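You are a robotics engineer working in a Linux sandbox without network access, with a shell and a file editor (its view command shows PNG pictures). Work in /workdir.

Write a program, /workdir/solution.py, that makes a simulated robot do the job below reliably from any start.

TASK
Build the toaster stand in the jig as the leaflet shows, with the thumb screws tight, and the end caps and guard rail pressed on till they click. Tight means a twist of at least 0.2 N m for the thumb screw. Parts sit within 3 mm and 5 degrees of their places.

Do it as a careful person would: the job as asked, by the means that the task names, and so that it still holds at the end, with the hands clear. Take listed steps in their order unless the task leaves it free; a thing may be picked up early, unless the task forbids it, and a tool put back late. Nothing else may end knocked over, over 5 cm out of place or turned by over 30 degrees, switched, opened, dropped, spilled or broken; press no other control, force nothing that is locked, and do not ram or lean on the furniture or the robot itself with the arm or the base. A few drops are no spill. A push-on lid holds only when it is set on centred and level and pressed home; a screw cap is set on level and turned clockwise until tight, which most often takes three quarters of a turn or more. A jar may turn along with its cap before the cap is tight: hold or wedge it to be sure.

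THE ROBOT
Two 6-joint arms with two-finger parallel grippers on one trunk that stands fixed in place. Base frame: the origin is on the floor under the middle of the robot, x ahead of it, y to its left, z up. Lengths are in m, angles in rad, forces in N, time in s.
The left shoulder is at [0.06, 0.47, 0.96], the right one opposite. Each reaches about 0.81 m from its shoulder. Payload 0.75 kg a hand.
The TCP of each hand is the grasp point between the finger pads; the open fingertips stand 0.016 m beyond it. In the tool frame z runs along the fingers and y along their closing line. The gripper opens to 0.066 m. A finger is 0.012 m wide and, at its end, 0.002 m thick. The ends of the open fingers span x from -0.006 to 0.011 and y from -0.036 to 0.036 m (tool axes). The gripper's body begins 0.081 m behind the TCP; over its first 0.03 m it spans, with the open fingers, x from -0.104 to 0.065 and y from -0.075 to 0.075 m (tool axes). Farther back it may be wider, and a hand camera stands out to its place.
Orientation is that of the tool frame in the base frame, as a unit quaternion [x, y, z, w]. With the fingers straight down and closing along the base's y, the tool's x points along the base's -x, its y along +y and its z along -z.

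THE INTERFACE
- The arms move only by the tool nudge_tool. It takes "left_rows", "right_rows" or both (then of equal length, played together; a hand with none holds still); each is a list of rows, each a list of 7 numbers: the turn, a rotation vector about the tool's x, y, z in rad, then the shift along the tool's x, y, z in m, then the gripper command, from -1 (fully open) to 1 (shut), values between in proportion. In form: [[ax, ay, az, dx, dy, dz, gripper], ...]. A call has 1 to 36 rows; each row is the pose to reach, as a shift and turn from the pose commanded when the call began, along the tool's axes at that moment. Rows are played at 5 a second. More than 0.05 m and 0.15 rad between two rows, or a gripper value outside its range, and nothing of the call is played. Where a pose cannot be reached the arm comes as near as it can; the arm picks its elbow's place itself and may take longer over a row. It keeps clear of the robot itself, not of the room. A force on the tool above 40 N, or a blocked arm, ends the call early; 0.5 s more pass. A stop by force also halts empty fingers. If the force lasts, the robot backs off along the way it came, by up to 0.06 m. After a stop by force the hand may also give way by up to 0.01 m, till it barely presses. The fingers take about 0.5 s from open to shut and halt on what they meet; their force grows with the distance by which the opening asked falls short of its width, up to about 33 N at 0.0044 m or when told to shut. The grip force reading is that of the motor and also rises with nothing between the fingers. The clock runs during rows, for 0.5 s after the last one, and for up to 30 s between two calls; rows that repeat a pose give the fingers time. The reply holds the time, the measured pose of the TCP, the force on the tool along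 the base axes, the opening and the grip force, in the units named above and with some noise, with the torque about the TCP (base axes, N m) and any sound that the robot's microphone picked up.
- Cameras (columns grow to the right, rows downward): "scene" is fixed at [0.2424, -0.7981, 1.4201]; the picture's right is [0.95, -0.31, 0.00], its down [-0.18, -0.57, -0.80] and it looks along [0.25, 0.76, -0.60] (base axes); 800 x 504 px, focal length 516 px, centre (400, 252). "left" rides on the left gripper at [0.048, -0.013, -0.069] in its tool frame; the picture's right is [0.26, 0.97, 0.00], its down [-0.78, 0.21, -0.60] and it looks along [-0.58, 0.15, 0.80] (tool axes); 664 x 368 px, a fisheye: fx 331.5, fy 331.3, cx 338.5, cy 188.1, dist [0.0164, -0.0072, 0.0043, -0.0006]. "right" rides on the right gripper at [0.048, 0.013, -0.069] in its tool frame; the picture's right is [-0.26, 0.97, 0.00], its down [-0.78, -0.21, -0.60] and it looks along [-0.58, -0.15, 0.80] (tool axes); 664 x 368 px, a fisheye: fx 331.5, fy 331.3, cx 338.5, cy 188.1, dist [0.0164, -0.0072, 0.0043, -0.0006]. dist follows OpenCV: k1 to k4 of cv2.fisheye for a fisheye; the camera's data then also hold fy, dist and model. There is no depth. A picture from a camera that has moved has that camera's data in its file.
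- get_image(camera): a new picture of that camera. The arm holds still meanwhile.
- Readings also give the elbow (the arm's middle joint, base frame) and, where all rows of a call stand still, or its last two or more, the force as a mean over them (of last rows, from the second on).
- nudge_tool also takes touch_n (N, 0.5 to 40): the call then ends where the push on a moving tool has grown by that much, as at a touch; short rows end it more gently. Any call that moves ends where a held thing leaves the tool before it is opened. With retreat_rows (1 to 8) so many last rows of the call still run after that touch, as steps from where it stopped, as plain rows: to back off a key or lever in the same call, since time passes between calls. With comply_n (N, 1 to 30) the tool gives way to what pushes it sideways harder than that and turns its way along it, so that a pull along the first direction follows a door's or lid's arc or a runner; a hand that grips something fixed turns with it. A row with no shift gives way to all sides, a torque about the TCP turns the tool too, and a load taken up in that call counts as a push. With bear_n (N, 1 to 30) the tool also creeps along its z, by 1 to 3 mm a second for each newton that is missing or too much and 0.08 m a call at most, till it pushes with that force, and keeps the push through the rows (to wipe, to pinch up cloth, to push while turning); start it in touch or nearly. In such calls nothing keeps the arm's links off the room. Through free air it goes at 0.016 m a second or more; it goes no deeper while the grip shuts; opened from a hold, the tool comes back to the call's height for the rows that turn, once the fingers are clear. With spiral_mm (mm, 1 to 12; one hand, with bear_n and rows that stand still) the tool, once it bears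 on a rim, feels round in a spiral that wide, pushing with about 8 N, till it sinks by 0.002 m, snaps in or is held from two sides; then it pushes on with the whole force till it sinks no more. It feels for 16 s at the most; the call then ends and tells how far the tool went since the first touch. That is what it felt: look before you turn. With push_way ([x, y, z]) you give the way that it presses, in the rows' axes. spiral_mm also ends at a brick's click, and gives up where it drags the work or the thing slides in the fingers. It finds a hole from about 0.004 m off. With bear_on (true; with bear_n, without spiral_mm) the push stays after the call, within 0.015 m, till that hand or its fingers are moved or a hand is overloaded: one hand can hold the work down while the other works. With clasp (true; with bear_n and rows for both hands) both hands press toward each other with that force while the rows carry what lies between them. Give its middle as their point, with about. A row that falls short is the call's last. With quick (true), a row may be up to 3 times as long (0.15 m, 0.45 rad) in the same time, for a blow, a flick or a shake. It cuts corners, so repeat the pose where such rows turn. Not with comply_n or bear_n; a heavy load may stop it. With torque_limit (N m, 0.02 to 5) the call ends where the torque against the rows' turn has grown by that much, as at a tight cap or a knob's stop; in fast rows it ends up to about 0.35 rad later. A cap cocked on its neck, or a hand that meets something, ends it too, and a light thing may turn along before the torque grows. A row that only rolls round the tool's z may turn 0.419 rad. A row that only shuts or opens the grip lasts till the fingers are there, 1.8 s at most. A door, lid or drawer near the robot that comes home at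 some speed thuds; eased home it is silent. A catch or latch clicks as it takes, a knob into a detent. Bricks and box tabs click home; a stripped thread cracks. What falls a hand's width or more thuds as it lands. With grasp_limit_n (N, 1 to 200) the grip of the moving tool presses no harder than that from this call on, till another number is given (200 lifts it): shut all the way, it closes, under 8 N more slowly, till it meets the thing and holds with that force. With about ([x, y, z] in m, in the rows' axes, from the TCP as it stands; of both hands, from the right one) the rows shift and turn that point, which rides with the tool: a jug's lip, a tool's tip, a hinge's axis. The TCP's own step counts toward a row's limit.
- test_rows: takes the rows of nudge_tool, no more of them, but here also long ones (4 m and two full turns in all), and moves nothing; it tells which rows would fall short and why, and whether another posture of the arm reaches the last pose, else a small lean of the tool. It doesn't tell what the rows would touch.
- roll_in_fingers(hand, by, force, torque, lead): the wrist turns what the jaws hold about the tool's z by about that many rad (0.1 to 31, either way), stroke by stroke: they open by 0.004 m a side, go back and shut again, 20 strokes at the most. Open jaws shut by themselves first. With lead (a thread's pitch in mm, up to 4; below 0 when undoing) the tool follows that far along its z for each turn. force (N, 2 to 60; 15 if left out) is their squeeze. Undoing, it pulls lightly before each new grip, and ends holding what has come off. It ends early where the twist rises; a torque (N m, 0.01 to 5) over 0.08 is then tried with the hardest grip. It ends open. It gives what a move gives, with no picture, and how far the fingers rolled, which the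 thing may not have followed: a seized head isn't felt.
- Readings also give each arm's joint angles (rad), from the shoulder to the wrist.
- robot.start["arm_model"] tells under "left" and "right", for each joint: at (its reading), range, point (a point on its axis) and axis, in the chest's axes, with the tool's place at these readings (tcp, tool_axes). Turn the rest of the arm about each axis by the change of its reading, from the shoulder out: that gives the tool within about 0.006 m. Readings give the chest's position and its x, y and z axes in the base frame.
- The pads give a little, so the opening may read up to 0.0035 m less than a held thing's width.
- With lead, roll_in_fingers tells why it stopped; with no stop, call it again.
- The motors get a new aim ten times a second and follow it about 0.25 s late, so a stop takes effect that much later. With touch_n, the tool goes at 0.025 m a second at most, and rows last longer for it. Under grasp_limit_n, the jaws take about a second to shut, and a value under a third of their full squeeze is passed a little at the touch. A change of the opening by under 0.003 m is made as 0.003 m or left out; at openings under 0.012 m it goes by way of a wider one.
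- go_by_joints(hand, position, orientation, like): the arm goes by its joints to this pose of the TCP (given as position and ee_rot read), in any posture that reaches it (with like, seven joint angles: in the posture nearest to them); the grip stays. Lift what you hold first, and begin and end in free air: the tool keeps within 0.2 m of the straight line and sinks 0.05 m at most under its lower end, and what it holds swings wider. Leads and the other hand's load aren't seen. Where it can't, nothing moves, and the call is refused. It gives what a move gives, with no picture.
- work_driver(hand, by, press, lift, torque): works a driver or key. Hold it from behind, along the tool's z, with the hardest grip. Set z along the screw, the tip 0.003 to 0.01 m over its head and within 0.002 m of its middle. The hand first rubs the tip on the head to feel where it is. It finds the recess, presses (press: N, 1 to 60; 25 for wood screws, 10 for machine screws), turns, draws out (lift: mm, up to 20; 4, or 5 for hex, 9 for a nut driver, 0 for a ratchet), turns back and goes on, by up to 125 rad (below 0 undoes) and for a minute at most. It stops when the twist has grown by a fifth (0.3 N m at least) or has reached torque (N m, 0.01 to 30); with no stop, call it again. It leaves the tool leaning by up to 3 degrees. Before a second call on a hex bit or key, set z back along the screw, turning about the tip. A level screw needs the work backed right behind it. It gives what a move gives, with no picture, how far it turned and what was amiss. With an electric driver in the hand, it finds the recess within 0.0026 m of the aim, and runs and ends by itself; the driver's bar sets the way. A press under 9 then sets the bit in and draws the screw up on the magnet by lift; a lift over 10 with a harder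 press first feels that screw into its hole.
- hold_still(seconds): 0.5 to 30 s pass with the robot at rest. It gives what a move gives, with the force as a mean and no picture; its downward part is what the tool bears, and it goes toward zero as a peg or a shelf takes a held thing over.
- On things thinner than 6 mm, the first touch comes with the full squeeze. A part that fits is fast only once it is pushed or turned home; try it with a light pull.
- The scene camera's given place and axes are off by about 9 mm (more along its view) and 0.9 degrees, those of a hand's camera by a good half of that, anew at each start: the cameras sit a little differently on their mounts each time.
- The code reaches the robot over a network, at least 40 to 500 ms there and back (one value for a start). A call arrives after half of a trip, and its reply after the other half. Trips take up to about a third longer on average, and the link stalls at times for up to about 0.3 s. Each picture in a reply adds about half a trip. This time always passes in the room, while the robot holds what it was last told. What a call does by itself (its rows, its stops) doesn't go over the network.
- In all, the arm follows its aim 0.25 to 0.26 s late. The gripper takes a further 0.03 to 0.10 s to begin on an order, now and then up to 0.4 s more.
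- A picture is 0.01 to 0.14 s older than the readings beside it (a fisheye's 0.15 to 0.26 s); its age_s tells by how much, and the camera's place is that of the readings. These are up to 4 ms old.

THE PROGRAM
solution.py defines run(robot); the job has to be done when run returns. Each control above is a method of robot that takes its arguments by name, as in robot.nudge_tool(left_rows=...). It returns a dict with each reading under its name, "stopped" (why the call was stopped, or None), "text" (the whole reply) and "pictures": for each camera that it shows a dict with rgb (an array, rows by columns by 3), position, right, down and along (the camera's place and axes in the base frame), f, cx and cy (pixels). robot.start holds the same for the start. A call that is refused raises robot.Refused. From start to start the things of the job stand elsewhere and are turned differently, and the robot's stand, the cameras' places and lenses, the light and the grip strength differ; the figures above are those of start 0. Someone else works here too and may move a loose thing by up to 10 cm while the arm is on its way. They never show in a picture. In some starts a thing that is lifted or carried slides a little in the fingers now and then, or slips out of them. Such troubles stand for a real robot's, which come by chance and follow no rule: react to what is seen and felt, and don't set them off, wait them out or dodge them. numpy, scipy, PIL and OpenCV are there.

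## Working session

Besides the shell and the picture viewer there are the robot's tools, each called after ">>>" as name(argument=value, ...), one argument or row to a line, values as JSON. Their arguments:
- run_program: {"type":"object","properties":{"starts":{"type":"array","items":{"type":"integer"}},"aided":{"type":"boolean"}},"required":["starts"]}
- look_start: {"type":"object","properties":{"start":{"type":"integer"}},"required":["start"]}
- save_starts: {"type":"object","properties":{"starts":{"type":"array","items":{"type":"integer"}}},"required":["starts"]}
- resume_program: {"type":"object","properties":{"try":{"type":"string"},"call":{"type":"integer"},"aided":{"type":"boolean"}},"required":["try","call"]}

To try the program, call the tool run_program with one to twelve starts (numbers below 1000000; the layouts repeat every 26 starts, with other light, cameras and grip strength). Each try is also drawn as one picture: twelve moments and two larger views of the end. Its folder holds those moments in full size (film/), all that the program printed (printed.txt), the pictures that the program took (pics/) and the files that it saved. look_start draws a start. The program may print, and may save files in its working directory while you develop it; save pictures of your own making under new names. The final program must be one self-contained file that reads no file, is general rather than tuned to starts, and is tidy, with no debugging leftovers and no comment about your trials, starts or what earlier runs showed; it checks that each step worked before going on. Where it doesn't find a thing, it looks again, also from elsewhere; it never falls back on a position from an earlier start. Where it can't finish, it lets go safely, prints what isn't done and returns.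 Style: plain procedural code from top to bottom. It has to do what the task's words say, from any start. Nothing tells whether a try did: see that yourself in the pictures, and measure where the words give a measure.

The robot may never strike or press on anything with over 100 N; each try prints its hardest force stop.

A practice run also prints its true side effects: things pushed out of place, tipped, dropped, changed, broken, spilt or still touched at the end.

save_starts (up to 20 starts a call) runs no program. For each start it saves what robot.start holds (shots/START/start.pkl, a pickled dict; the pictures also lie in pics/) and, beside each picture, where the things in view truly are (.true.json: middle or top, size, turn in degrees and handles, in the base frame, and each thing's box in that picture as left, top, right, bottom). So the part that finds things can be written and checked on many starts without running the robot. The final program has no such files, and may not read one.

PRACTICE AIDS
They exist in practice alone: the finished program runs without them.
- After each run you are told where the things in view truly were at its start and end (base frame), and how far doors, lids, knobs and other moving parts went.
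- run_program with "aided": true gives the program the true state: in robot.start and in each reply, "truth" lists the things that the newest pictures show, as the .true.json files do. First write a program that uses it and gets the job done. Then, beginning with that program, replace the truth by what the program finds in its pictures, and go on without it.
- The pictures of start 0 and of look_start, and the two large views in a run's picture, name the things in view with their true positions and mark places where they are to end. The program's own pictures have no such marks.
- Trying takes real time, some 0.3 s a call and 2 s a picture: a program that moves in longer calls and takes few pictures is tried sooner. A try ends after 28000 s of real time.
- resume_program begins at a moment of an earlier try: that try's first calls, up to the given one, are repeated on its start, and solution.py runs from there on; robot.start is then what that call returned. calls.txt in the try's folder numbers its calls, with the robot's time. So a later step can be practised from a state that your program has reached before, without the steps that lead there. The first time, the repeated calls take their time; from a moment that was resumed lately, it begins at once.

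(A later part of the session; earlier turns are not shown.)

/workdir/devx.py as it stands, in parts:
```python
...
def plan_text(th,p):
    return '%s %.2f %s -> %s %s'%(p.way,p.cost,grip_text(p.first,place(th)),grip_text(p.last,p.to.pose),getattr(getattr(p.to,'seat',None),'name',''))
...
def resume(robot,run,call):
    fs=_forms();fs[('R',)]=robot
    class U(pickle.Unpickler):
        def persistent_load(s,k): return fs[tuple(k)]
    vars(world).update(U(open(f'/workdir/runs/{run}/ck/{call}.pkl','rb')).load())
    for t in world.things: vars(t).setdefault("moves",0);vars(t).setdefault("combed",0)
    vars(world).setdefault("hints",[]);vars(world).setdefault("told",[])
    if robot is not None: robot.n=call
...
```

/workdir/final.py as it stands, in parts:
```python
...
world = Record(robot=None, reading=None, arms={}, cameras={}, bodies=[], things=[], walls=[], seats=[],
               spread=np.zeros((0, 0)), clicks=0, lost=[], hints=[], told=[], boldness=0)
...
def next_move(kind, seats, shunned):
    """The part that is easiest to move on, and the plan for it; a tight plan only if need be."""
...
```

```bash
cd /workdir && cat src/z_job.py && cat devx.py
```

```text
# ---------------------------------------------------------------- the job

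EASY_REACH, FARTHEST_SLIDE = 0.764, 0.043
LARGE = ((("shelf", "frame"), 0.22), (("frame tray", "shelf tray", "small tray"), 0.07), (("brace", "rail"), 0.08))


def first_look():
    """Find the jig in the pictures of the start, or else in new ones; gives it and the pictures."""
    views = [picture_of(camera, world.robot.start) for camera in ("scene", *HANDS)]
    for view in views[1:]:
        measure_fingers(view)
    world.walls = [(shape([box(700, 0, 450, 900, 0, 1000 * TABLE + 230, "plain")]), np.eye(4))]
    for step in range(4):
        if jig_from(views) is not None:
            jig = add_thing("jig", jig_from(views), size_of((0.02, 0.02, 4), (20, 20, 0.1)))
            for view in views:
                take_sockets(view, jig)
            return jig, views
        for arm in world.arms.values():
            views += views_of(arm, (0.55, -0.15 * step * arm.sign, TABLE), 1, 0.35, 0.5, fit=False)
            park(arm)
        views.append(picture_of("scene"))
    raise Trouble("the jig is not to be seen")


def find_large(jig, views, fresh):
    """Get to know the arms' errors from the jig in fresh pictures, and find the large things in all of them."""
    shown = [take_sockets(view, jig) for view in fresh]
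    for view in [fresh[k] for k in np.argsort(shown)[::-1] if shown[k]] + fresh:
        measure_things(view, world.things)
    x, y, _ = jig.pose[:3, 3]
    for kinds, top in LARGE * 2:
        search_in(kinds, views, (0.22, y - 0.62, TABLE + 0.002), (x + 0.17, y + 0.62, TABLE + top), 0.005)


def find_small(jig, views):
    middle = jig.pose[:3, 3]
    search_in(["small tray"], views, middle + (-0.35, -0.25, 0.002), middle + (-0.06, 0.25, 0.07), 0.005)
    for kinds in (("cap", "screw"), ("hook",)):
        search_in(kinds, views, middle + (-0.33, -0.25, 0.002), middle + (-0.06, 0.25, 0.09), 0.0025)


def survey():
    """Look the table over, first from high above, and find the parts and their trays."""
    jig, _ = first_look()
    J, wide, close = jig.pose.copy(), [], []
    leaflet = (shape([box(300, 0, 140, 260, 0, 330, "plain")]), J)
    world.walls = [leaflet, (shape([box(0, 0, 400, 900, 0, 230, "plain")]), J)]
    park(world.arms["left"])
    for _ in range(3):
        fresh = []
        for arm in reversed(world.arms.values()):
            for spot, count in (((-0.03, 0, 0.02), 2), ((-0.09, -0.36 * arm.sign, 0.06), 3)):
                fresh += views_of(arm, carry(J, spot), count, 0.3, 0.42, wide, 50 * DEG, fit=False)
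            park(arm)
        fresh.append(picture_of("scene"))
        wide += fresh
        find_large(jig, wide, fresh)
        if not missing(kind for kinds, _ in LARGE for kind in kinds):
            break
    world.walls = [leaflet, (shape([box(-200, 0, 100, 220, 0, 65, "plain")]), J)]
    for ahead in (-0.2, -0.14):
        for arm in reversed(world.arms.values()):
            close += views_of(arm, carry(J, (ahead, -0.09 * arm.sign, 0.02)), 3, 0.19, 0.26, close, 55 * DEG)
            park(arm)
        find_small(jig, close + wide[:10])
        if not missing(SMALL):
            break
    world.walls = [leaflet]


def seek_round(kind, spot, count):
    """Look round a spot, on the shelf if that is there and on the table, for the missing things of a kind."""
    known, small, views, walls = len(things_of(kind)), kind in SMALL, [], world.walls
    reach, top, pitch = (0.15, 0.09, 0.0025) if small else (0.32, 0.24, 0.005)
    levels = [place(shelf)[2, 3] + 0.004 for shelf in things_of("shelf")
              if shelf.done and gap_to(np.array([[*spot[:2], place(shelf)[2, 3], 0]]), shelf.form, place(shelf))[0] < 0.01]
    for level in (*levels, TABLE):
        target = np.array([*spot[:2], level + 0.02])
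        if not small:
            world.walls = walls + [(shape([box(0, 0, 220, 220, -20, 1000 * np.ptp(FORMS[kind].corners[:, 2]), "plain")]), pose(target))]
        for arm in sorted(world.arms.values(), key=lambda arm: norm(arm.shoulder - target)):
            if len(views) < count and not arm.held:
                if not other_arm(arm).held:
                    park(other_arm(arm))
                views += views_of(arm, target, count - len(views), *((0.15, 0.25) if small else (0.3, 0.45)), views, 30 * DEG)
        world.walls = walls
        for view in views: snap(view)  #D
        if views:
            search_in([kind], views, target - (reach, reach, 0.018), target + (reach, reach, top), pitch)
        if len(things_of(kind)) > known:
            return True
        count += 3
    return False


def seek(kind, count=31):
    """Look at so many spots for a missing thing: where such things were lost or seemed to be, then all over the table."""
    J, spots = place(things_of("jig")[0]), []
    hints = world.lost[::-1] + sorted(world.hints, key=lambda hint: -hint.merit)
    for hint in (middle_of(FORMS[kind], hint.pose) for hint in hints if hint.kind == kind):
        if len(spots) < 3 and all(norm(hint - spot) > 0.05 for spot in spots):
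            spots.append(hint)
    first, world.hints = spots[0] if spots else carry(J, (-0.15, 0, 0)), []
    steps = itertools.product((-0.26, -0.14, 0.04, 0.22), np.arange(-3, 4) * 0.16) if kind in SMALL else [(-0.05, y) for y in (-0.35, 0, 0.35)]
    spots += sorted((carry(J, (x, y, 0)) for x, y in steps), key=lambda spot: norm((spot - first)[:2]))
    return any(seek_round(kind, spot, 4 if k < 3 else 3) for k, spot in enumerate(spots[:count]))


def mount(plan):
    """Set the held part into a seat and leave it there; it stays for good unless it is only lodged."""
    arm, seat, turns, clicks = plan.last.arm, plan.to.seat, plan.to.turns, world.clicks
    thing = arm.held
    set_in(arm, seat, turns)
    for_good = plan.way == "direct" or seat.kind == "cap" and world.clicks > clicks
    if for_good and seat.kind == "screw":
        start_thread(arm, seat)
    clicked = for_good and seat.kind in ("cap", "rail") and (world.clicks > clicks or press(arm, carry(arm.pose, PADS), (8, 14, 20, 26, 32)))
    if seat.kind == "rail" and not clicked and has_gone_astray(arm, seat, turns):
        lift_off(arm, seat, turns)
        raise Trouble("it has slid off its bushes")
    glide(arm, arm.pose, free=False)
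    let_go(arm, arm.width + 2 * plan.last.margin, seat.base)
    seat.fast = clicked
    if clicked:
        set_place(thing, goal_of(seat, turns), slack_of(thing, goal_of(seat, turns), 0.7), seat.base)
    elif not seen_in(arm, thing, seat, turns):
        raise Trouble("it is not in its seat")
    thing.lodged = True
    if for_good:
        note_seated(thing, seat, turns)


def note_seated(thing, seat, turns):
    seat.thing, seat.turns, seat.fast, thing.done = thing, turns, seat.fast or seat.kind not in RESTING, True
    attach(thing, seat.base)


def lies_astray(thing):
    """Whether a loose part lies where the stand would bar the way to it: by the jig, or behind the small tray's floor."""
    middle = middle_of(thing.form, place(thing))
    if thing.kind == "brace":
        return thing.parent is None and (abs(carry(inverse(things_of("jig")[0].pose), middle)[:2]) < (0.17, 0.205)).all()
    spots = [carry(inverse(tray.pose), middle) / MM for tray in things_of("small tray")]
    return any(x > 88 or x > 55 and abs(y) > 178 for x, y, _ in spots)


def next_move(kind, seats, shunned):
    """The part that is easiest to move on, and the plan for it; a tight plan only if need be."""
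    things = [arm.held for arm in world.arms.values() if arm.held]
    things = things or [each for each in things_of(kind) if not each.done and (seats or lies_astray(each))]
    for world.boldness in (0, 0, 1, 2, 2):
        plans = [(plan_for(each, seats, shunned), each) for each in things]
        if any(plan for plan, _ in plans):
            return min([(plan, each) for plan, each in plans if plan], key=lambda pair: pair[0].cost)
    return None, None


def tell(name, trouble):
    """Print what has gone wrong with a part, but each thing only once."""
    trace("TROUBLE", trouble)  #D
    if (line := f"{name}: {trouble}") not in world.told:
        world.told.append(line)
        print(line)


def take_leg(thing, plan):
    if plan.way == "draw":
        draw_forth(thing, plan.first)
    elif plan.way == "rake":
        rake(thing, plan)
    elif not in_hand(thing):
        pick_up(thing, plan.first)
    elif plan.way == "hand over":
        pass_over(thing, plan)
    elif plan.to.seat:
        mount(plan)
    else:
        put_down(plan.first.arm, plan.to.pose, plan.last.margin)


def move_parts(kind, seats):
    """Get one more part into one of these seats, or with no seats all stray parts onto their tray; False if none is seated."""
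    shunned, troubles, in_vain, lost = [], 0, 0, len(world.lost)
    for _ in range(60):
        mark_point(kind)  #D
        plan, holders = None, [arm for arm in world.arms.values() if arm.held]
        try:
            if len(world.lost) > lost and not holders:
                seek_round(kind, middle_of(FORMS[kind], world.lost[-1].pose), 4)
                lost = len(world.lost)
            for thing, goal in itertools.product(things_of(kind), ways_into(seats)):
                if not thing.done and not in_hand(thing) and misfit(goal.seat, place(thing)) < 1:
                    note_seated(thing, goal.seat, min(ways_into([goal.seat]), key=lambda way: norm(way.pose - place(thing))).turns)
                    return True
            in_vain *= bool(holders)
            plan, thing = next_move(kind, seats, shunned) if in_vain < (3 if kind in SMALL else 5) else (None, None)
            trace("PLAN", *((thing.name, plan_text(thing, plan), world.boldness) if plan else ["none"]))  #D
            if plan:
                take_leg(thing, plan)
                if thing.done:
                    return True
            elif holders:
                set_aside(holders[0])
                in_vain = -1
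                raise Trouble("it cannot be set in as it is held")
            elif missing([kind]) and seek(kind, 31 if seats else 7):
                lost = len(world.lost)
            else:
                break
        except Trouble as trouble:
            tell(seats[0].name if len(seats) == 1 else kind, trouble)
            troubles, in_vain = troubles + 1, in_vain + 1
            if plan and (not holders or plan.way == "hand over"):
                shunned.append(plan.last if holders else plan.first)
            if troubles > 13:
                break
    return False


def try_thrice(name, action, *arguments):
    """Do something, up to three times if it goes wrong; False if it never works."""
    for _ in range(3):
        try:
            mark_point(action.__name__)  #D
            action(*arguments)
            return True
        except Trouble as trouble:
            tell(name, trouble)
    return False


def fasten(seat):
    return seat.fast or try_thrice(seat.name, tighten if seat.kind == "screw" else press_on_top, seat)


def draw_shelf():
    if missing(["shelf"]) and not seek("shelf"):
        raise Trouble("it is not to be seen")
    shelf = things_of("shelf")[0]
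    for world.boldness in range(3):
        plan = drawing_plan(shelf, [place(shelf), drawn_forth(place(shelf))])
        if plan:
            trace("PLAN", plan_text(shelf, plan), world.boldness)  #D
            return draw_forth(shelf, plan.first)


def clear_the_way():
    """Move what the stand would bar the way to: the shelf is drawn forth, stray parts go back onto their trays."""
    try_thrice("shelf", draw_shelf)
    for kind in ("brace", *SMALL):
        move_parts(kind, [])


def bring_within_reach(bearable, most):
    """If a post is beyond easy reach by more than is bearable, the nearer arm draws the jig toward itself, at most so far."""
    def way_from(point, arm):
        return (true_shoulder(arm) - point) * (1, 1, 0)

    jig, arms = things_of("jig")[0], list(world.arms.values())
    far = max(carry(jig.pose, SOCKETS), key=lambda point: min(norm(way_from(point, arm)) for arm in arms))
    arm = min(arms, key=lambda arm: norm(way_from(jig.pose[:3, 3], arm)))
    socket = np.array([-POST_X, -arm.sign * FRAME_Y, 30]) * MM
    if min(norm(way_from(far, each)) for each in arms) > EASY_REACH + bearable:
        way = unit(unit(way_from(far, arm)) + unit(jig.pose[:3, :3] @ socket * (1, 1, 0)))
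        length = min(1.1 * (norm(way_from(far, arm)) - EASY_REACH), most)
        try_thrice("jig", slide_jig, socket, carry(jig.pose, socket) + length * way)


def build():
    """Take the steps of the leaflet in their order, as far as they succeed."""
    for kind in DEPTHS:
        if not any(seat.kind == kind for seat in world.seats):
            world.seats += seats_for(kind)
            if kind == "cap":
                bring_within_reach(0.012, FARTHEST_SLIDE)
        seats = [seat for seat in world.seats if seat.kind == kind]
        for _ in seats:
            free = [seat for seat in seats if not seat.thing]
            if free and not move_parts(kind, free if kind == "hook" else free[:1]):
                return False
            if not all(fasten(seat) for seat in seats if seat.thing):
                return False
    return True


def inspect():
    """Look the finished stand over; a seat whose part is not in it counts as free again."""
    shelf, views = mounted("shelf")[0], []
    for arm in world.arms.values():
        views += views_of(arm, carry(place(shelf), (POCKET_X * MM, -0.05 * arm.sign, 0)), 1, 0.2, 0.3, lowest=20 * DEG)
        park(arm)
    for seat in [seat for seat in world.seats if seat.kind == "hook"]:
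        thing = seat.thing
        if not any(shows(view, thing) and view.fits[thing.name][0] > 0.68 for view in views):
            arm = min(world.arms.values(), key=lambda arm: norm(arm.shoulder - place(thing)[:3, 3]))
            if not seen_in(arm, thing, seat, seat.turns):
                seat.thing, seat.fast, thing.done = None, False, False
    return all(seat.thing for seat in world.seats)


def stand_clear():
    for arm in [*world.arms.values()] * 2:
        try:
            if arm.held:
                set_aside(arm)
            park(arm)
        except Trouble as trouble:
            tell(f"{arm.name} hand", trouble)


def report():
    undone = [seat.name + (" (not fast)" if seat.thing else "") for seat in world.seats if not (seat.thing and seat.fast)]
    undone += [f"{kind} step" for kind in DEPTHS if not any(seat.kind == kind for seat in world.seats)]
    print("Not done: " + ", ".join(undone) if undone else "The toaster stand is built.")


def run(robot):
    set_up(robot)
    try:
        survey()
        clear_the_way()
        for _ in range(3):
            bring_within_reach(0.09, 0.07)
            if build() and inspect():
                break
    except Trouble as trouble:
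        print(trouble)
    stand_clear()
    report()
# dev helpers, exec'd after final.py
import pickle,time,sys,json
np.set_printoptions(precision=3,suppress=True,linewidth=200)
class Rec:
    limit=1e9
    def __init__(s,robot,out='calls.pkl'):
        s.r=robot;s.start=robot.start;s.Refused=robot.Refused;s.f=open(out,'wb');s.n=0;s.truth=robot.start.get('truth');s.put(('start',{},dict(robot.start)))
    def put(s,x): pickle.dump(x,s.f);s.f.flush()
    def __getattr__(s,k):
        def f(**kw):
            s.n+=1;Rec.beat=time.time()
            if time.time()-T0>Rec.limit: raise TimeoutError('dev time limit')
            r=getattr(s.r,k)(**kw);s.put((k,kw,dict(r)));s.last=r;Rec.beat=time.time()
            if r.get('stopped') or 'heard' in r.get('text',''): trace('!!',k,r.get('stopped'),[l for l in r['text'].split('\n') if 'heard' in l])
            if r.get('truth'): s.truth=r['truth']
            return r
        return f
def load_calls(run):
    f=open(run if run.endswith('pkl') else f'/workdir/runs/{run}/calls.pkl','rb');out=[]
    while True:
        try: out.append(pickle.load(f))
        except EOFError: return out
def notes(r): return [l for l in r['text'].split('\n') if not any(k in l for k in('_position','_ee_rot','force:','_torque','_opening','angles','_elbow','chest','time:','allow'))]
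def rz(a): return turn(Z*a*DEG)
def tool(az=0,tilt=0,roll=0): return rz(az)@turn(-Y*tilt*DEG)@np.diag([-1.,1,-1])@rz(-roll)
def truth_things(truth):
    ts=truth['things'] if isinstance(truth,dict) else truth
    return ts
def shots_truth(s):
    out={}
    for c in ('scene','left','right'):
        for t in json.load(open(f'/workdir/shots/{s%26}/pics/000_{c}.true.json'))['things']: out[(t['name'],tuple(t['centre']))]=t
    return sorted(out.values(),key=lambda t:(t['name'],t['centre'][1]))
def init_truth(ts,small=True):
    sp=size_of((.05,.05,.5),(.5,.5,.2));tr=size_of((.05,.05,1),(3,3,.1))
    by=lambda n:[t for t in ts if t['name']==n]
    t=by('assembly jig')[0];jig=add_thing('jig',pose((*t['centre'][:2],.74),rz(t['yaw']%180-90)),size_of((.01,.01,.3),(.3,.3,.05)))
    fs=sorted(by('side frame'),key=lambda t:-t['centre'][1])
    add_thing('frame tray',pose((*fs[0]['centre'][:2],.74),rz(fs[0]['yaw']-90)),tr)
    for t in fs: add_thing('frame',pose((*t['centre'][:2],.7484),rz(t['yaw']-90))@pose((0,-.009,0)),size_of(.5,(.5,.5,.2)))
    for t in by('cross brace'): add_thing('brace',pose(t['centre'],rz(t['yaw'])),size_of((.3,.3+t['tilt'],.5),.5))
    t=by('steel shelf')[0];add_thing('shelf tray',pose((*t['centre'][:2],.74),rz(t['yaw'])),tr)
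    add_thing('shelf',pose((*t['centre'][:2],.7605),rz(t['yaw']+90))@pose((.0065,0,0)),sp)
    for t in by('guard rail'): add_thing('rail',pose((*t['centre'][:2],.7485),rz(t['yaw'])),size_of(1,.5))
    c=by('end cap')+by('thumb screw')
    tray=add_thing('small tray',jig.pose@pose((-.242,0,0)),size_of((.05,.05,3),(10,15,.1)))
    if small:
        for t in by('utensil hook'):
            if t['tilt']<5: add_thing('hook',pose(t['centre'],rz(t['yaw']+90))@pose((.014,0,.015)),size_of(2,1))
        for t in by('thumb screw'):
            if t['tilt']<5: add_thing('screw',pose(t['centre'])@pose((0,0,-.0075)),size_of(1,1))
        for t in by('end cap'):
            if t['tilt']<5: add_thing('cap',pose(t['centre'],rz(t['yaw']+90))@pose((0,0,-.0095)),size_of(1,1))
    world.walls=[(shape([box(300,0,140,260,0,330,'plain')]),jig.pose.copy())]
def overlay(view,things=None,sc=1.4,hands=False,text=''):
    im=np.ascontiguousarray((255*(view.rgb[:,:,::-1]/255.)**.7).astype(np.uint8));im=cv2.resize(im,None,fx=sc,fy=sc,interpolation=cv2.INTER_CUBIC)
    hul=thing_hulls()
    L=[outline(view,t.form,place(t),hul,view.hulls,5) for t in (things or world.things)]
    if view.camera in world.arms: L+=[outline(view,FINGER_LINES[s],finger_place(world.arms[view.camera],s),spacing=6) for s in SIDES]
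    for l in L:
        for u,r in zip(l.pixels,l.rim): cv2.circle(im,(int((u[0]+.5)*sc*4-2),int((u[1]+.5)*sc*4-2)),3,(0,255,0) if r else (0,0,255),-1,cv2.LINE_AA,2)
    if hands:
        for a in world.arms.values():
            if a.name!=view.camera:
                for b in arm_balls(a,true_links(a),a.opening):
                    u=pixels_of(view,b[:3]);d=b[:3]-view.pose[:3,3]
                    if d@view.pose[:3,2]>.02: cv2.circle(im,(int(u[0]*sc),int(u[1]*sc)),int(b[3]/norm(d)*view.focal[0]*sc),(255,128,0),1,cv2.LINE_AA)
    cv2.putText(im,text,(5,20),0,.6,(255,0,255),2)
    return im
def sheet(ims,out='/workdir/v/c.png',cols=2):
    ims=[cv2.resize(i,(int(ims[0].shape[0]*i.shape[1]/i.shape[0]),ims[0].shape[0])) if i.shape!=ims[0].shape else i for i in ims];w=max(i.shape[1] for i in ims)
    ims=[np.pad(i,((0,0),(0,w-i.shape[1]),(0,0))) for i in ims]
    while len(ims)%cols: ims.append(ims[0]*0)
    cv2.imwrite(out,np.vstack([np.hstack(ims[i:i+cols]) for i in range(0,len(ims),cols)]))
def errs(a):
    e=a.errors;return f'off {e[:6]/DEG} give {e[6:12]/DEG} shift {e[12:15]/MM} drift {e[15:18]/DEG} {e[18:]/MM}'
def which_start():
    import os,re
    return int(re.search(r'start(\d+)',os.getcwd()).group(1))

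def watchdog(seconds,idle=900):
    import threading,faulthandler
    t0=time.time()
    def w():
        while True:
            time.sleep(2)
            if time.time()-t0>seconds or time.time()-Rec.beat>idle:
                print('WATCHDOG',time.time()-t0,flush=True);faulthandler.dump_traceback(file=sys.__stderr__);os._exit(3)
    Rec.beat=time.time();threading.Thread(target=w,daemon=True).start()

# ---- logging, snapshots, checkpoints
import os
def _f(x):
    if isinstance(x,(float,np.floating)): return '%.2f'%x if abs(x)<10 else '%.1f'%x
    if isinstance(x,np.ndarray): return '['+' '.join('%.1f'%v for v in x.ravel())+']'
    if isinstance(x,(tuple,list)): return '('+' '.join(map(_f,x))+')'
    return str(x)
T0=time.time();LOG=None
def trace(*a):
    global LOG
    if LOG is None: LOG=open('log.txt','w')
    r=world.robot;LOG.write('%d %.0f/%.0f %s\n'%(getattr(r,'n',0),time.time()-T0,time.process_time(),' '.join(map(_f,a))));LOG.flush()
def snap(view):
    n=getattr(world.robot,'n',0);os.makedirs('snap',exist_ok=True)
    cv2.imwrite('snap/%d.jpg'%n,overlay(view,text=str(n)),[cv2.IMWRITE_JPEG_QUALITY,88]);return ''
def in_hand_text(arm):
    t=arm.held;G=inverse(t.pose)
    if not hasattr(t,'G0') or t.G0[0] is not arm: t.G0=(arm,t.pose.copy())
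    s=step_at(t.G0[1][:3,3],np.array([.003,0,.006]))@step_between(t.G0[1],t.pose);return _f(np.r_[s[:3]/DEG,s[3:]/MM])+' op %.1f'%(arm.opening/MM)
def grip_text(g,P):
    T=P@g.tool;z=T[:3,2];return '%s t%.0f az%.0f m%.0f %s'%(g.arm.name[0],np.arccos(-z[2])/DEG,np.arctan2(z[1],z[0])/DEG,g.margin/MM,np.round(g.tool[:3,3]/MM).astype(int))
def plan_text(th,p):
    return '%s %.2f %s -> %s %s'%(p.way,p.cost,grip_text(p.first,place(th)),grip_text(p.last,p.to.pose),getattr(getattr(p.to,'seat',None),'name',''))
def _forms(): return {**{('F',k):v for k,v in FORMS.items()},('R',):world.robot}
def mark_point(label=''):
    r=world.robot
    if not isinstance(r,Rec): return
    ids={id(v):k for k,v in _forms().items()}
    class P(pickle.Pickler):
        def persistent_id(s,o): return ids.get(id(o))
    os.makedirs('ck',exist_ok=True);rd=world.reading;world.reading={k:v for k,v in rd.items() if k!='pictures'}
    with open('ck/%d.pkl'%r.n,'wb') as f: P(f).dump(vars(world))
    trace('CK',label)
def resume(robot,run,call):
    fs=_forms();fs[('R',)]=robot
    class U(pickle.Unpickler):
        def persistent_load(s,k): return fs[tuple(k)]
    vars(world).update(U(open(f'/workdir/runs/{run}/ck/{call}.pkl','rb')).load())
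    for t in world.things: vars(t).setdefault("moves",0);vars(t).setdefault("combed",0)
    vars(world).setdefault("hints",[]);vars(world).setdefault("told",[])
    if robot is not None: robot.n=call
def DEBUG(kind,e,good): trace('find',kind,'*' if good else '-',middle_of(FORMS[kind],e.pose)*1000,'tilt',np.arccos(e.pose[2,2])/DEG,'fit',e.fit,'hue',e.hue,'n',e.count)

def rd(arm,label=''):
    r=world.reading;n=arm.name
    trace(label,'p',arm.pose[:3,3]*1000,'F',np.array(r.get(n+'_mean force',r[n+'_force'])),'T*10',np.array(r[n+'_wrist_torque'])*10,'op',arm.opening*1000,'ff',r[n+'_finger_force'],'lag',(arm.aim-arm.q)*1000)
def dev_build(kinds):
    for kind in kinds:
        if not any(seat.kind == kind for seat in world.seats): world.seats += seats_for(kind)
        skip=[];seats=[s for s in world.seats if s.kind==kind]
        for _ in range(COUNTS[kind]+1):
            for s in seats:
                if s.thing and s.name not in skip:
                    trace('DONE',s.name,fasten(s));skip.append(s.name)
            free=[s for s in seats if not s.thing and s.name not in skip]
            if not free: break
            if not move_parts(kind,free if kind=="hook" else free[:1]):
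                trace('FAILED',free[0].name);print('FAILED',free[0].name);skip.append(free[0].name)
                for arm in world.arms.values():
                    if arm.held:
                        try: set_aside(arm)
                        except Trouble as t:
                            trace('set aside',t)
                            if arm.held: return
                if kind in('frame','shelf'): return
                if kind=='hook': break
    return True
_CALLS={}
def replay(run,ck,upto,kind=None,fit=True):
    """offline: resume checkpoint, replay readings, gather views (landmarks fitted)"""
    resume(None,run,ck)
    if run not in _CALLS: _CALLS.clear();_CALLS[run]=load_calls(run)
    C=_CALLS[run];views={}
    for i in range(ck+1,upto+1):
        k,kw,r=C[i]
        if k=='get_image':
            v=picture_of(kw['camera'],r);views[i]=v
            if fit: measure_things(v,[t for t in landmarks() if t.kind!=kind or t.done])
        else: take_reading(r)
    return views
```

```bash
cd /workdir && cat src/j_grasp.py
```

```text
# ---------------------------------------------------------------- choosing grips

MARGINS, LEAST_MARGIN = (0.009, 0.005), 0.0028
BACK_OFF = 0.04
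PICK_LIFTS = {"frame": 0.04, "brace": 0.035, "shelf": 0.04, "screw": 0.035, "cap": 0.03, "rail": 0.04, "hook": 0.035}
GRIPS = {}


def pinches(centre, closing, approach, width, tilts, depths, cost=0.0):
    """Grips across a place of a thing (mm), leaning by each tilt about the closing line, either way round."""
    found = []
    for tilt, side, depth in itertools.product(tilts, SIDES, depths):
        R = axes_from(turn(closing * tilt * DEG) @ approach, side * closing)
        found.append((pose((centre - R @ (3, 0, depth)) * MM, R), width * MM, cost + 0.012 * max(depth - 6, 0) ** 2))
    return found


def pinches_of(kind):
    fan, half, ring = range(-90, 91, 10), range(-60, 61, 15), range(-180, 180, 10)
    if kind == "jig":
        return [pinches((-POST_X, y * FRAME_Y, z), axis, -Z, 28, fan, [6, 10]) for y in SIDES for z in (32, 39) for axis in (X, Y)]
    if kind == "frame":
        top = [pinches((x, 0, 162.5), Y, -Z, 15, fan, [3]) for x in range(-60, 61, 15)]
        return top + [pinches((x, 0, 162.5), Z, y * Y, 15, half, [3], 0.5) for x in (-65, -22, 22, 65) for y in SIDES]
    if kind == "brace":
        flat = [pinches((x, 0, 0), Y, -Z, 15, np.arange(-60, 61, 7.5), [6, 10]) for x in range(-60, 61, 10)]
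        corners = [pinches((x, 0, 0), turn(X * roll * DEG) @ Y, turn(X * roll * DEG) @ -Z, 21.1, range(-40, 41, 10), [4, 7],
                           0.8 + (x / 60) ** 2) for x in range(-80, 81, 20) for roll in (-50, -41, 41, 50)]
        return flat + corners + [pinches((x, 0, 5), Y, -Z, 15, [0], [13], 2.0) for x in (-20, 0, 20)]
    if kind == "shelf":
        tilts = (*range(-25, 26, 5), -60, -45, -35, 35, 45, 60)
        pocket = [pinches((-97.3, 0, z), X, -Z, 14.6, tilts, [9], 0.15 * (z - 13)) for z in (13, 14, 15)]
        return pocket + [pinches((-91, y, 9), Z, X, 18, half, [-8]) for y in (-38, -32, -25, 25, 32, 38)]
    if kind == "rail":
        return [pinches((x, 0, 61), turn(X * roll * DEG) @ Y, turn(X * roll * DEG) @ -Z, 6, half, [6, 14],
                        0.4 * (abs(roll) < 40) + (x / 80) ** 2) for x in range(-60, 61, 30) for roll in range(-90, 91, 15)]
    if kind == "screw":
        knob = [pinches((0, 0, 21), turn(Z * a * DEG) @ X, -Z, 25.2, ring, [6, 10]) for a in range(0, 180, 15)]
        brim = [pinches((10.5 * np.cos(a), 10.5 * np.sin(a), 21), Z, -np.array([np.cos(a), np.sin(a), 0]), 12, [0], [14.5], 1.2)
                for a in np.arange(0, 360, 10) * DEG]
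        return knob + brim + [pinches((0, 0, 7), axis, -Z, 14, ring, [10], 1.5) for axis in (X, Y)]
    if kind == "cap":
        sides = [pinches((0, 0, 10), axis, -Z, 21.8, ring, [8, 11]) for axis in (X, Y)]
        corners = [pinches((0, 0, z), turn(Z * a * DEG) @ X, -Z, 30.4, range(-85, 86, 5), [7, 11], 0.8 + 0.05 * (z + abs(a % 90 - 45)))
                   for a in (35, 45, 55, 125, 135, 145) for z in (10, 14)]
        return sides + corners + [pinches((0, 0, 9), Z, X, 18, range(0, 360, 15), [9], 1.0)]
    head = [pinches((-5, 0, z), axis, -Z, width, ring, [9, 11, 13], 0.15 * (z - 7)) for axis, width in ((X, 19.2), (Y, 13.8)) for z in (7, 9)]
    shank = [pinches((-11, 0, -25), turn(Z * a * DEG) @ X, -Z, 3, range(0, 360, 20), [13], 1.5) for a in range(0, 180, 30)]
    ends = [pinches((x, y, -1.75), Z, X, 29.5, ring, [12], 0.7 - 0.1 * x + 0.1 * abs(y)) for x in (0, -3) for y in (-2.5, 0, 2.5)]
    brink = [pinches((-5, 0, z), X, side * Y, 19.2, range(-40, 41, 10), [17.5], 0.5) for side in SIDES for z in (5, 8)]
    return head + shank + ends + brink + [pinches((-17, 0, -38), Y, Z, 3, range(0, 360, 15), [9], 1.0)]


def grips_of(kind):
    """The poses of the tool on a thing, in the thing's axes, with their widths and how little each is liked."""
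    if kind not in GRIPS:
        tools, widths, costs = map(np.array, zip(*itertools.chain(*pinches_of(kind))))
        clear = np.ones(len(tools), bool)
        for arm, back in itertools.product(world.arms.values(), (0, 0.012, 0.025)):
            balls = hand_at(arm, backed(tools, back), widths + 2 * MARGINS[-1])
            clear &= gap_to(balls.reshape(-1, 4), FORMS[kind], np.eye(4)).reshape(len(tools), -1).min(1) > 1.5 * MM
        GRIPS[kind] = Record(tools=tools[clear], widths=widths[clear], costs=costs[clear])
    return GRIPS[kind]


def backed(T, distance):
    return T @ pose((0, 0, -distance))


def raised(T, height):
    return pose(height * Z) @ T


def drawn_forth(T):
    """The shelf's pose when it has been drawn toward the robot and away from the frame beside it."""
    ahead = carry(inverse(things_of("jig")[0].pose), T[:3, 3])[0]
    return T @ pose((0.018, -np.clip(ahead + 0.121, 0.04, 0.06) * np.sign(T[0, 1]), 0))


def tipping(T):
    """The shelf's poses as the side with the pockets is raised about the other, and then all of it."""
    starts = [T @ pose((-0.018 * min(1, k / 5), 0, 0)) for k in range(17)]
    poses = [turned(start, 4 * k * DEG * T[:3, 1], carry(start, (0.085, 0, 0))) for k, start in enumerate(starts)]
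    return np.array(poses + [raised(poses[-1], 0.04)])


def hand_at(arm, tools, openings):
    """The balls of a hand for many poses, each with its own opening."""
    balls = placed_balls(tools, hand_balls(arm, 0))
    sides = np.repeat([0.5, -0.5, 0], [len(FINGER_BALLS), len(FINGER_BALLS), len(body_balls(1))])
    balls[..., :3] += sides[:, None] * (tools[:, :3, 1] * openings[:, None])[:, None]
    return balls


def reach_cost(arm, mass, *stages):
    """How hard it is for an arm to take a load through poses that lie near each other; infinite if it can't."""
    q = joints_for(arm, np.array(stages), true_shoulder(arm)) - arm.errors[OFFSETS]
    room = leeway(q).min(0)
    cost = 0.6 * ramp(room, 0.3, 0) ** 2 + 1.2 * ramp(q[0, ..., 2], 1.2, 0.42) ** 2 + 0.5 * ramp(q[0, ..., 4], 0.6, 0.15)
    usable = (room > 0.04 - 0.025 * world.boldness) & (np.ptp(q, axis=0).max(-1) < 1) & (q[0, ..., 2] > least_bend(mass))
    return np.where(usable, cost + ramp(q[0, ..., 2] - least_bend(mass), 0.4, 0) ** 2, np.inf)


def way_cost(thing, a, b):
    """How long the way between joint angles is; on a very long one the shelf would be rolled over."""
    return (0.5 + 8 * thing.mass) * joint_span(a, b) + 20 * (thing.kind == "shelf") * ramp(np.abs(a - b).max(-1), 2.3, 3)


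def room_cost(arm, tools, widths, lift, placed):
    """How tight it is for the hand to get to these poses and lift from them, and the margin to open the fingers by."""
    def gap(chosen, poses, openings):
        return np.concatenate([room_gap(hand_at(arm, poses[part], openings[part]), placed)
                               for part in np.array_split(chosen, len(chosen) // 300 + 1)]) + 0.8 * MM * world.boldness

    margins = np.array(MARGINS + (LEAST_MARGIN,) * (world.boldness > 0))
    gaps, free = np.full((len(margins), len(tools)), -1.0), np.arange(len(tools))
    for k in reversed(range(len(margins))):
        gaps[k, free] = gap(free, tools, widths + 2 * margins[k])
        free = free[gaps[k, free] > 0]
    free = np.nonzero(gaps[-1] > 0)[0]
    if len(free):
        links = chain(arm, joints_for(arm, tools[free], true_shoulder(arm)), true_shoulder(arm))
        others = [room_gap(link_balls(links), placed) - 8 * MM]
        others += [gap(free, backed(tools, back), widths + 2 * margins[-1]) for back in (0.012, 0.025, BACK_OFF)]
        others += [gap(free, raised(tools, share * lift), widths) for share in (0, 0.5, 1)]
        gaps[:, free] = np.minimum(gaps[:, free], np.min(others, 0))
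    costs = np.where(gaps > 0.3 * MM, 2.5 * ramp(gaps, 7 * MM, 0) ** 2 + 0.3 * ramp(gaps, 0.025, 0), np.inf)
    costs += np.array([0, 0.3, 1.8])[:len(margins), None]
    return costs.min(0), margins[costs.argmin(0)]


def costs_at(arm, thing, grips, poses, lift, chosen=None, load=None):
    """For each pose of a thing and each grip, how hard it is to take it or leave it there, and the fingers' margin."""
    poses = np.array(poses)[:, None]
    tools = poses @ grips.tools
    costs = reach_cost(arm, thing.mass if load is None else load, tools, raised(tools, lift), backed(tools, BACK_OFF))
    costs += weight_cost(thing, poses, grips.tools)
    if chosen is not None:
        costs[:, ~chosen] = np.inf
    margins, (i, k) = np.zeros(costs.shape), np.nonzero(costs < 9)
    if len(i):
        keys = np.round(np.column_stack([tools[i, k, :3].reshape(-1, 12), grips.widths[k]]) * 2000 + 0.123)
        _, first, same = np.unique(keys, axis=0, return_index=True, return_inverse=True)
        yielding = [other for other in world.things if world.boldness > 1 and other.kind in SMALL and not other.done]
        room, margin = room_cost(arm, tools[i, k][first], grips.widths[k][first], lift, obstacles([thing, *yielding]))
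        margins[i, k] = margin[same]
        costs[i, k] += room[same]
    return np.where(margins > 0, costs, np.inf), margins


def lies_loose(thing):
    """Whether it is a small thing that does not stand in a hole."""
    places = usual_places(thing.kind) if thing.kind in ("screw", "hook") else []
    return thing.kind in SMALL and not thing.lodged and all(apart_from(place(thing), T) > 4 * MM for T in places)


def costs_of_taking(arm, thing, grips):
    """For each grip, how hard it is to take a thing from where it rests, the fingers' margin and the joints after it."""
    T, lift = place(thing), 0.003 if thing.kind == "shelf" or lies_loose(thing) else PICK_LIFTS[thing.kind]
    (costs,), (margins,) = costs_at(arm, thing, grips, [T], lift, load=min(thing.mass, 0.2))
    if thing.kind == "brace" and not thing.lodged:
        costs[grips.widths > 16 * MM] = np.inf
    if thing.kind == "shelf":
        tools, T = tipping(T)[:, None] @ grips.tools, tipping(T)[-1]
        costs += reach_cost(arm, 0.2, tools[:-1], tools[1:]).max(0) + reach_cost(arm, thing.mass, tools[-1]) - 1
        gaps = np.min([room_gap(hand_at(arm, each, grips.widths), obstacles([thing])) for each in tools[2::2]], 0)
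        costs += np.where(grips.widths < 16 * MM, 9 * ramp(gaps, 0.008, 0), np.inf)
    return Record(costs=costs + grips.costs, margins=margins, q=readings_for(arm, T @ grips.tools))


def costs_of_leaving(arm, thing, grips, goals, lift, chosen=None):
    """For each grip, how hard it is to leave a thing at the easiest of some goals, that goal, the margin and the joints."""
    poses = np.array([goal.pose for goal in goals])
    costs, margins = costs_at(arm, thing, grips, poses, lift, chosen)
    costs += [[goal.cost] for goal in goals]
    if thing.kind == "shelf":
        costs[:, grips.widths < 16 * MM] = np.inf
    best = costs.argmin(0)
    return Record(costs=costs.min(0), goals=[goals[k] for k in best], margins=margins[best, np.arange(len(best))],
                  q=readings_for(arm, poses[best] @ grips.tools))


def grip_of(arm, grips, k, margin):
    return Record(arm=arm, tool=grips.tools[k], width=grips.widths[k], cost=grips.costs[k], margin=margin)


def cheapest(plans):
    return min((plan for plan in plans if plan and np.isfinite(plan.cost)), key=lambda plan: plan.cost, default=None)


def drawing_plan(thing, poses, chosen=None):
    """The easiest grip by which to draw a thing through some poses without lifting it, or None."""
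    grips, plans = grips_of(thing.kind), []
    for arm in world.arms.values():
        costs, margins = costs_at(arm, thing, grips, poses, 0.006, chosen, load=0.2)
        total = costs.sum(0) + grips.costs
        grip = grip_of(arm, grips, total.argmin(), margins[:, total.argmin()].min())
        plans.append(Record(way="draw", cost=total.min(), first=grip, last=grip, to=Record(pose=poses[-1])))
    return cheapest(plans)


def raking_plan(thing):
    """The easiest way to drag a thing out of a nook under the tips of the shut fingers, or None."""
    T, placed, plans = place(thing), obstacles([thing]), []
    middle = carry(T, (-0.005, 0, 0.0065)) if thing.kind == "hook" else middle_of(thing.form, T)
    top, balls = np.append(middle[:2], carry(T, thing.form.corners)[:, 2].max()), placed_balls(raised(T, 2 * MM), thing.form.balls)
    shifts = 0.03 * spin(np.arange(24) * np.pi / 12, 2)[:, :, 0]
    moving = balls + np.pad(shifts, ((0, 0), (0, 1)))[:, None, None] * np.linspace(0.25, 1, 4)[:, None, None]
    probes = np.pad((top + shifts)[:, None] + np.outer((0.005, 0.02, 0.035, 0.05), Z), ((0, 0), (0, 0), (0, 1)))
    merits = gaps_to(probes.reshape(-1, 4), placed).reshape(len(shifts), -1).mean(1) + 2 * np.minimum(room_gap(moving, placed), 0).sum(1)
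    shift = shifts[np.argmax(merits - np.maximum(place(things_of("jig")[0])[0, 3] - 0.25 - (top + shifts)[:, 0], 0))]
    tools = [pose(top, turn(a * DEG * Z) @ turn(tilt * DEG * axis) @ turn(np.pi * Y)) @ pose((-0.004, 0, -0.016))
             for a in range(0, 360, 15) for tilt in range(-50, 51, 10) for axis in (X, Y)]
    for arm in world.arms.values():
        touching = np.array(tools)
        tips = hand_at(arm, touching, np.zeros(len(tools)))
        touching[:, :3, 3] += top - tips[np.arange(len(tools)), (tips[..., 2] - tips[..., 3]).argmin(1), :3] + MM * Z
        ends = pose(shift) @ touching
        costs = reach_cost(arm, 0, touching, ends, backed(touching, BACK_OFF)) + RANDOM.random(len(tools)) + touching[:, 2, 2]
        for poses in (touching, ends):
            costs += room_cost(arm, poses, np.full(len(tools), -2 * LEAST_MARGIN), 0.005, placed)[0]
        grip = Record(arm=arm, tool=inverse(T) @ touching[costs.argmin()], margin=0)
        plans.append(Record(way="rake", cost=20 + costs.min(), first=grip, last=grip, to=Record(pose=shifted(T, shift))))
    return cheapest(plans)


def some_of(costs, count):
    """A mixed choice of the cheaper grips, as a mask."""
    chosen = np.zeros(len(costs), bool)
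    chosen[np.argsort(costs - RANDOM.gumbel(size=len(costs)))[:count]] = True
    return chosen & np.isfinite(costs)


def hands_apart(giver, taker, grips, a, b):
    """For pairs of grips on one thing, how near the two hands come to each other."""
    sets = []
    for arm, chosen in ((giver, a), (taker, b)):
        openings = grips.widths[chosen] + 2 * MARGINS[-1]
        balls = hand_at(arm, grips.tools[chosen], openings - MARGINS[-1])[:, ::2]
        sets.append((balls, hand_at(arm, backed(grips.tools[chosen], 0.015), openings)[:, 1::2]))
    ours, theirs = (np.concatenate(pair, 1).astype(np.float32) for pair in sets)
    flat = theirs.reshape(-1, 4)
    return np.array([((cdist(flat[:, :3], balls[:, :3]) - balls[:, 3]).min(1) - flat[:, 3]).reshape(len(b), -1).min(1)
                     for balls in ours])


def hand_over_plan(thing, grips, giver, start, end):
    """The cheapest way to pass a thing to the other hand, or None: both grips and the pose in the air."""
    taker = other_arm(giver)
    a, b = (np.nonzero(some_of(each.costs, 45 if thing.mass < HEAVY else 14))[0] for each in (start, end))
    if not len(a) or not len(b):
        return None
    by_pocket = thing.kind == "shelf" and (giver if grips.widths[a].min() < 16 * MM else taker)
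    gaps = hands_apart(giver, taker, grips, a, b)
    pairs = start.costs[a, None] + end.costs[b] + np.where(gaps > 3 * MM, 2 * ramp(gaps, 0.025, 0) ** 2, np.inf)
    count = min(5000, 1200000 // pairs.size, 60000 // len(a))
    poses = np.tile(np.eye(4), (count, 1, 1, 1))
    if thing.kind == "shelf":
        yaws, leans, rolls = RANDOM.uniform((25, 60, -10), (120, 90, 10), (count, 3)).T * DEG
        poses[:, 0, :3, :3] = spin(-by_pocket.sign * yaws, 2) @ spin(leans, 1) @ spin(rolls, 2)
        poses[:, 0, :3, 3] = RANDOM.uniform((0.24, -0.08, 0.98), (0.38, 0.08, 1.2), (count, 3))
    else:
        leans = Rotation.from_rotvec(RANDOM.normal(size=(count, 3)) * (1, 1, 0) * (0.8 if thing.mass < 0.08 else 0.1))
        poses[:, 0, :3, :3] = spin(RANDOM.uniform(-np.pi, np.pi, count), 2) @ leans.as_matrix()
        poses[:, 0, :3, 3] = RANDOM.uniform((0.3, -0.15, 0.9), (0.52, 0.15, 1.15), (count, 3))
    poses[:, 0, :3, 3] -= poses[:, 0, :3, :3] @ grips.tools[a, :3, 3].mean(0)
    poses = poses[room_gap(placed_balls(poses[:, 0], thing.form.balls), obstacles([thing])) > 0.03]
    ours, theirs = (reach_cost(arm, min(thing.mass, 0.42), poses @ tools, backed(poses @ tools, BACK_OFF))
                    + (33 if arm is by_pocket else 3) * weight_cost(thing, poses, tools)
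                    + way_cost(thing, readings_for(arm, poses @ tools), q)
                    for arm, tools, q in ((giver, grips.tools[a], start.q[a]), (taker, grips.tools[b], end.q[b])))
    total = pairs + ours[:, :, None] + theirs[:, None] + 2 * poses[:, :, 2, 3, None] - 2
    for h, i, k in zip(*np.unravel_index(np.argsort(total, None)[:300:3], total.shape)):
        if np.isfinite(total[h, i, k]):
            balls = [arm_balls(arm, true_links(arm, readings_for(arm, poses[h, 0] @ grips.tools[n])), 0.03)
                     for arm, n in ((giver, a[i]), (taker, b[k]))]
            forearms = min(ball_gap(balls[0][-6:], balls[1]), ball_gap(balls[1][-6:], balls[0]))
            if min(forearms, room_gap(np.vstack(balls), obstacles([thing]))) > 0.025:
                return Record(way="hand over", cost=total[h, i, k] + (3 if thing.kind in SMALL else 1.5), to=Record(pose=poses[h, 0]),
                              first=grip_of(giver, grips, a[i], start.margins[a[i]]), last=grip_of(taker, grips, b[k], end.margins[b[k]]))
    return None


def floor_spots():
    """Points on the small tray's floor and on the mounted shelf, where a small thing can be laid."""
    grids = {"small tray": ((8, 24, 40), range(-145, 146, 29), [8.4]), "shelf": ((-55, -25, 5), range(-96, 97, 32), [4])}
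    floors = things_of("small tray") + mounted("shelf")
    return [spot for floor in floors for spot in carry(place(floor), np.multiply(list(itertools.product(*grids[floor.kind])), MM))]


def laid_at(thing, spots, turns):
    """Poses of a thing, turned so, with its middle over these spots and its lowest point on them; and the room round it."""
    corners = thing.form.corners @ np.swapaxes(turns, 1, 2)
    poses = np.tile(np.eye(4), (len(spots), 1, 1))
    poses[:, :3, :3], poses[:, :3, 3] = turns, spots - (corners.min(1) + np.ptp(corners, axis=1) * (0.5, 0.5, 0))
    above, beside = (room_gap(placed_balls(raised(poses, height), thing.form.balls), obstacles([thing])) for height in (0.012, 0.004))
    return poses, above, beside


def stations_for(thing):
    """Free poses in which a brace can be laid on its tray, or a small thing on a floor, to be taken anew."""
    others = [(other.form, place(other)) for other in world.things if other.kind == thing.kind and not in_hand(other)]
    rests = {"cap": [np.eye(3), turn(np.pi / 2 * X), turn(-np.pi / 2 * X), turn(np.pi / 2 * Y), turn(-np.pi / 2 * Y)],
             "hook": RESTS["hook"][1:], "screw": [turn(69 * DEG * axis) for axis in (X, Y, -X, -Y)]}.get(thing.kind)
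    poses, spots = [], np.array(floor_spots())
    if thing.kind == "brace" and not thing.lodged:
        poses = [T @ pose(R=turn(yaw * Z)) for T in usual_places("brace") for yaw in (0, np.pi)]
    elif rests and len(spots):
        turns = spin(RANDOM.uniform(0, 2 * np.pi, 700), 2) @ np.array(rests)[RANDOM.integers(len(rests), size=700)]
        poses, above, beside = laid_at(thing, spots[RANDOM.integers(len(spots), size=700)], turns)
        poses = poses[(above > 9 * MM) & (beside > 2 * MM)][:130]
    return [Record(pose=T, seat=None, cost=2.0 * thing.moves + 3 * (thing.kind == "hook" and T[2, 2] < -0.9)) for T in poses
            if not others or room_gap(placed_balls(T, thing.form.balls), others) > 8 * MM]


def stops_on_the_way(thing, grips, stops, ends):
    """Those of some resting places from which a thing goes most easily to its goal, with the cost of that."""
    poses = [stop.pose for stop in stops]
    onward = np.min([(costs_at(arm, thing, grips, poses, 0.03, some_of(ends[arm.name].costs, 25))[0] + ends[arm.name].costs).min(1)
                     for arm in world.arms.values()], 0)
    return [Record(**{**vars(stops[k]), "pose": raised(stops[k].pose, drop), "cost": stops[k].cost + onward[k] + 250 * drop})
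            for k in np.argsort(onward)[:40] if np.isfinite(onward[k])
            for drop in ((0, 0.003, 0.007) if in_hand(thing) and not stops[k].seat else (0,))]


def grips_with_own(arm):
    """The grips on a held thing, the present one first."""
    return joined(Record(tools=inverse(arm.held.pose)[None], widths=[arm.width], costs=[arm.grip_cost]), grips_of(arm.held.kind))


def costs_in_place(arm, grips, chosen):
    return Record(costs=np.where(chosen, grips.costs, np.inf), margins=np.full(len(chosen), MARGINS[-1]), q=np.tile(arm.q, (len(chosen), 1)))


def plan_move(thing, goals, lodgings, shunned):
    """The next leg of the easiest way of a thing to one of its goals, or None: two grips and what lies between."""
    arms, holder = list(world.arms.values()), in_hand(thing)
    grips, starts, ends, plans = grips_with_own(holder) if holder else grips_of(thing.kind), {}, {}, []
    for arm in arms:
        own = (np.arange(len(grips.costs)) == 0) & (arm is holder)
        starts[arm.name] = costs_in_place(arm, grips, own) if holder else costs_of_taking(arm, thing, grips)
        ends[arm.name] = costs_of_leaving(arm, thing, grips, goals, hover_of(thing.kind))
        ends[arm.name].costs += 2 * grips.costs
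        for grip in shunned:
            if grip.arm is arm and arm is not holder:
                (ends if holder else starts)[arm.name].costs += 2 * ramp(abs(grips.tools - grip.tool).max((1, 2)), 0.6, 0)
    if not any(np.isfinite(end.costs).any() for end in ends.values()):
        return None
    if not any(np.isfinite(start.costs).any() for start in starts.values()):
        return raking_plan(thing) if world.boldness and thing.raked < 3 and thing.kind in (*SMALL, "brace") else None

    def carrying(way, arm, end, more):
        start = starts[arm.name]
        total = start.costs + end.costs + way_cost(thing, start.q, end.q) + more
        k = total.argmin()
        return Record(way=way, cost=total[k], first=grip_of(arm, grips, k, start.margins[k]),
                      last=grip_of(arm, grips, k, end.margins[k]), to=end.goals[k])

    def handing(arm, end):
        return hand_over_plan(thing, grips, arm, starts[arm.name], end)

    def good_enough():
        return cheapest(plans) and cheapest(plans).cost < 3 + 2 * bool(holder)

    plans += [carrying("direct", arm, ends[arm.name], -grips.costs) for arm in arms]
    if not good_enough():
        plans += [handing(arm, ends[other_arm(arm).name]) for arm in arms]
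    stops = [] if good_enough() or not goals[0].seat else stations_for(thing) + lodgings
    stops = stops and stops_on_the_way(thing, grips, stops, ends)
    if stops:
        plans += [carrying("stop", arm, costs_of_leaving(arm, thing, grips, stops, 0.03, some_of(starts[arm.name].costs, 40)), 0)
                  for arm in arms]
    if stops and not cheapest(plans):
        chosen = some_of(grips.costs, 250)
        plans += [handing(arm, costs_of_leaving(other_arm(arm), thing, grips, stops[:20], 0.03, chosen)) for arm in arms]
    if world.boldness and not holder and thing.kind in SMALL:
        anyhow = {name: Record(**vars(start), goals=goals[:1] * len(grips.costs)) for name, start in starts.items()}
        plans += [carrying("set aside", arm, anyhow[arm.name], 15) for arm in arms]
    return cheapest(plans)
```

```bash
cd /workdir && ls runs/039_start153 runs/039_start153/ck | head -60; tail -8 runs/039_start153/log.txt | cut -c1-220; cat > t86.py <<'E'
exec(open('/workdir/final.py').read());exec(open('/workdir/devx.py').read())
import resource,sys
LOG=open('/tmp/l.txt','w')
resume(None,'039_start153',362)
seats=[s for s in world.seats if s.kind=='screw']
print([(s.name,bool(s.thing)) for s in seats])
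print(resource.getrusage(0).ru_maxrss/1e3)
t=time.time()
plan,th=next_move('screw',[s for s in seats if not s.thing][:1],[])
print(time.time()-t,resource.getrusage(0).ru_maxrss/1e3,plan and plan_text(th,plan))
E
(ulimit -v 3000000; timeout 400 python t86.py)
```

```text
runs/039_start153:
calls.pkl
calls.txt
ck
film
film.png
log.txt
printed.txt
snap
solution.py

runs/039_start153/ck:
101.pkl
123.pkl
132.pkl
133.pkl
153.pkl
164.pkl
166.pkl
191.pkl
204.pkl
205.pkl
240.pkl
248.pkl
250.pkl
271.pkl
281.pkl
284.pkl
307.pkl
317.pkl
338.pkl
340.pkl
362.pkl
42.pkl
54.pkl
64.pkl
71.pkl
81.pkl
89.pkl
97.pkl
354 930/97 sink -3.00 is 2.85 0.93 13.8
355 932/97 sink -3.00 is 2.82 1.08 13.8
357 936/97 where 0.77 857.0 stray 0.77 855.0 [0.1 -0.6 0.1 -0.3 1.1 2.3]
362 946/98 where 0.79 893.0 stray 0.80 894.0 [-0.0 -0.1 0.0 -0.4 0.3 1.0]
362 946/98 seen shelf 0.79 893.0 True
362 946/98 view left (0.77 614) 
362 946/98 view right (0.85 278) 
362 946/98 CK screw
[('back right thumb screw', False), ('back left thumb screw', False), ('front right thumb screw', False), ('front left thumb screw', False)]
100.384
8.413027286529541 847.48 direct 0.67 r t49 az104 m9 [ 2  1 27] -> r t50 az75 m9 [ 2  1 27] back right thumb screw
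```

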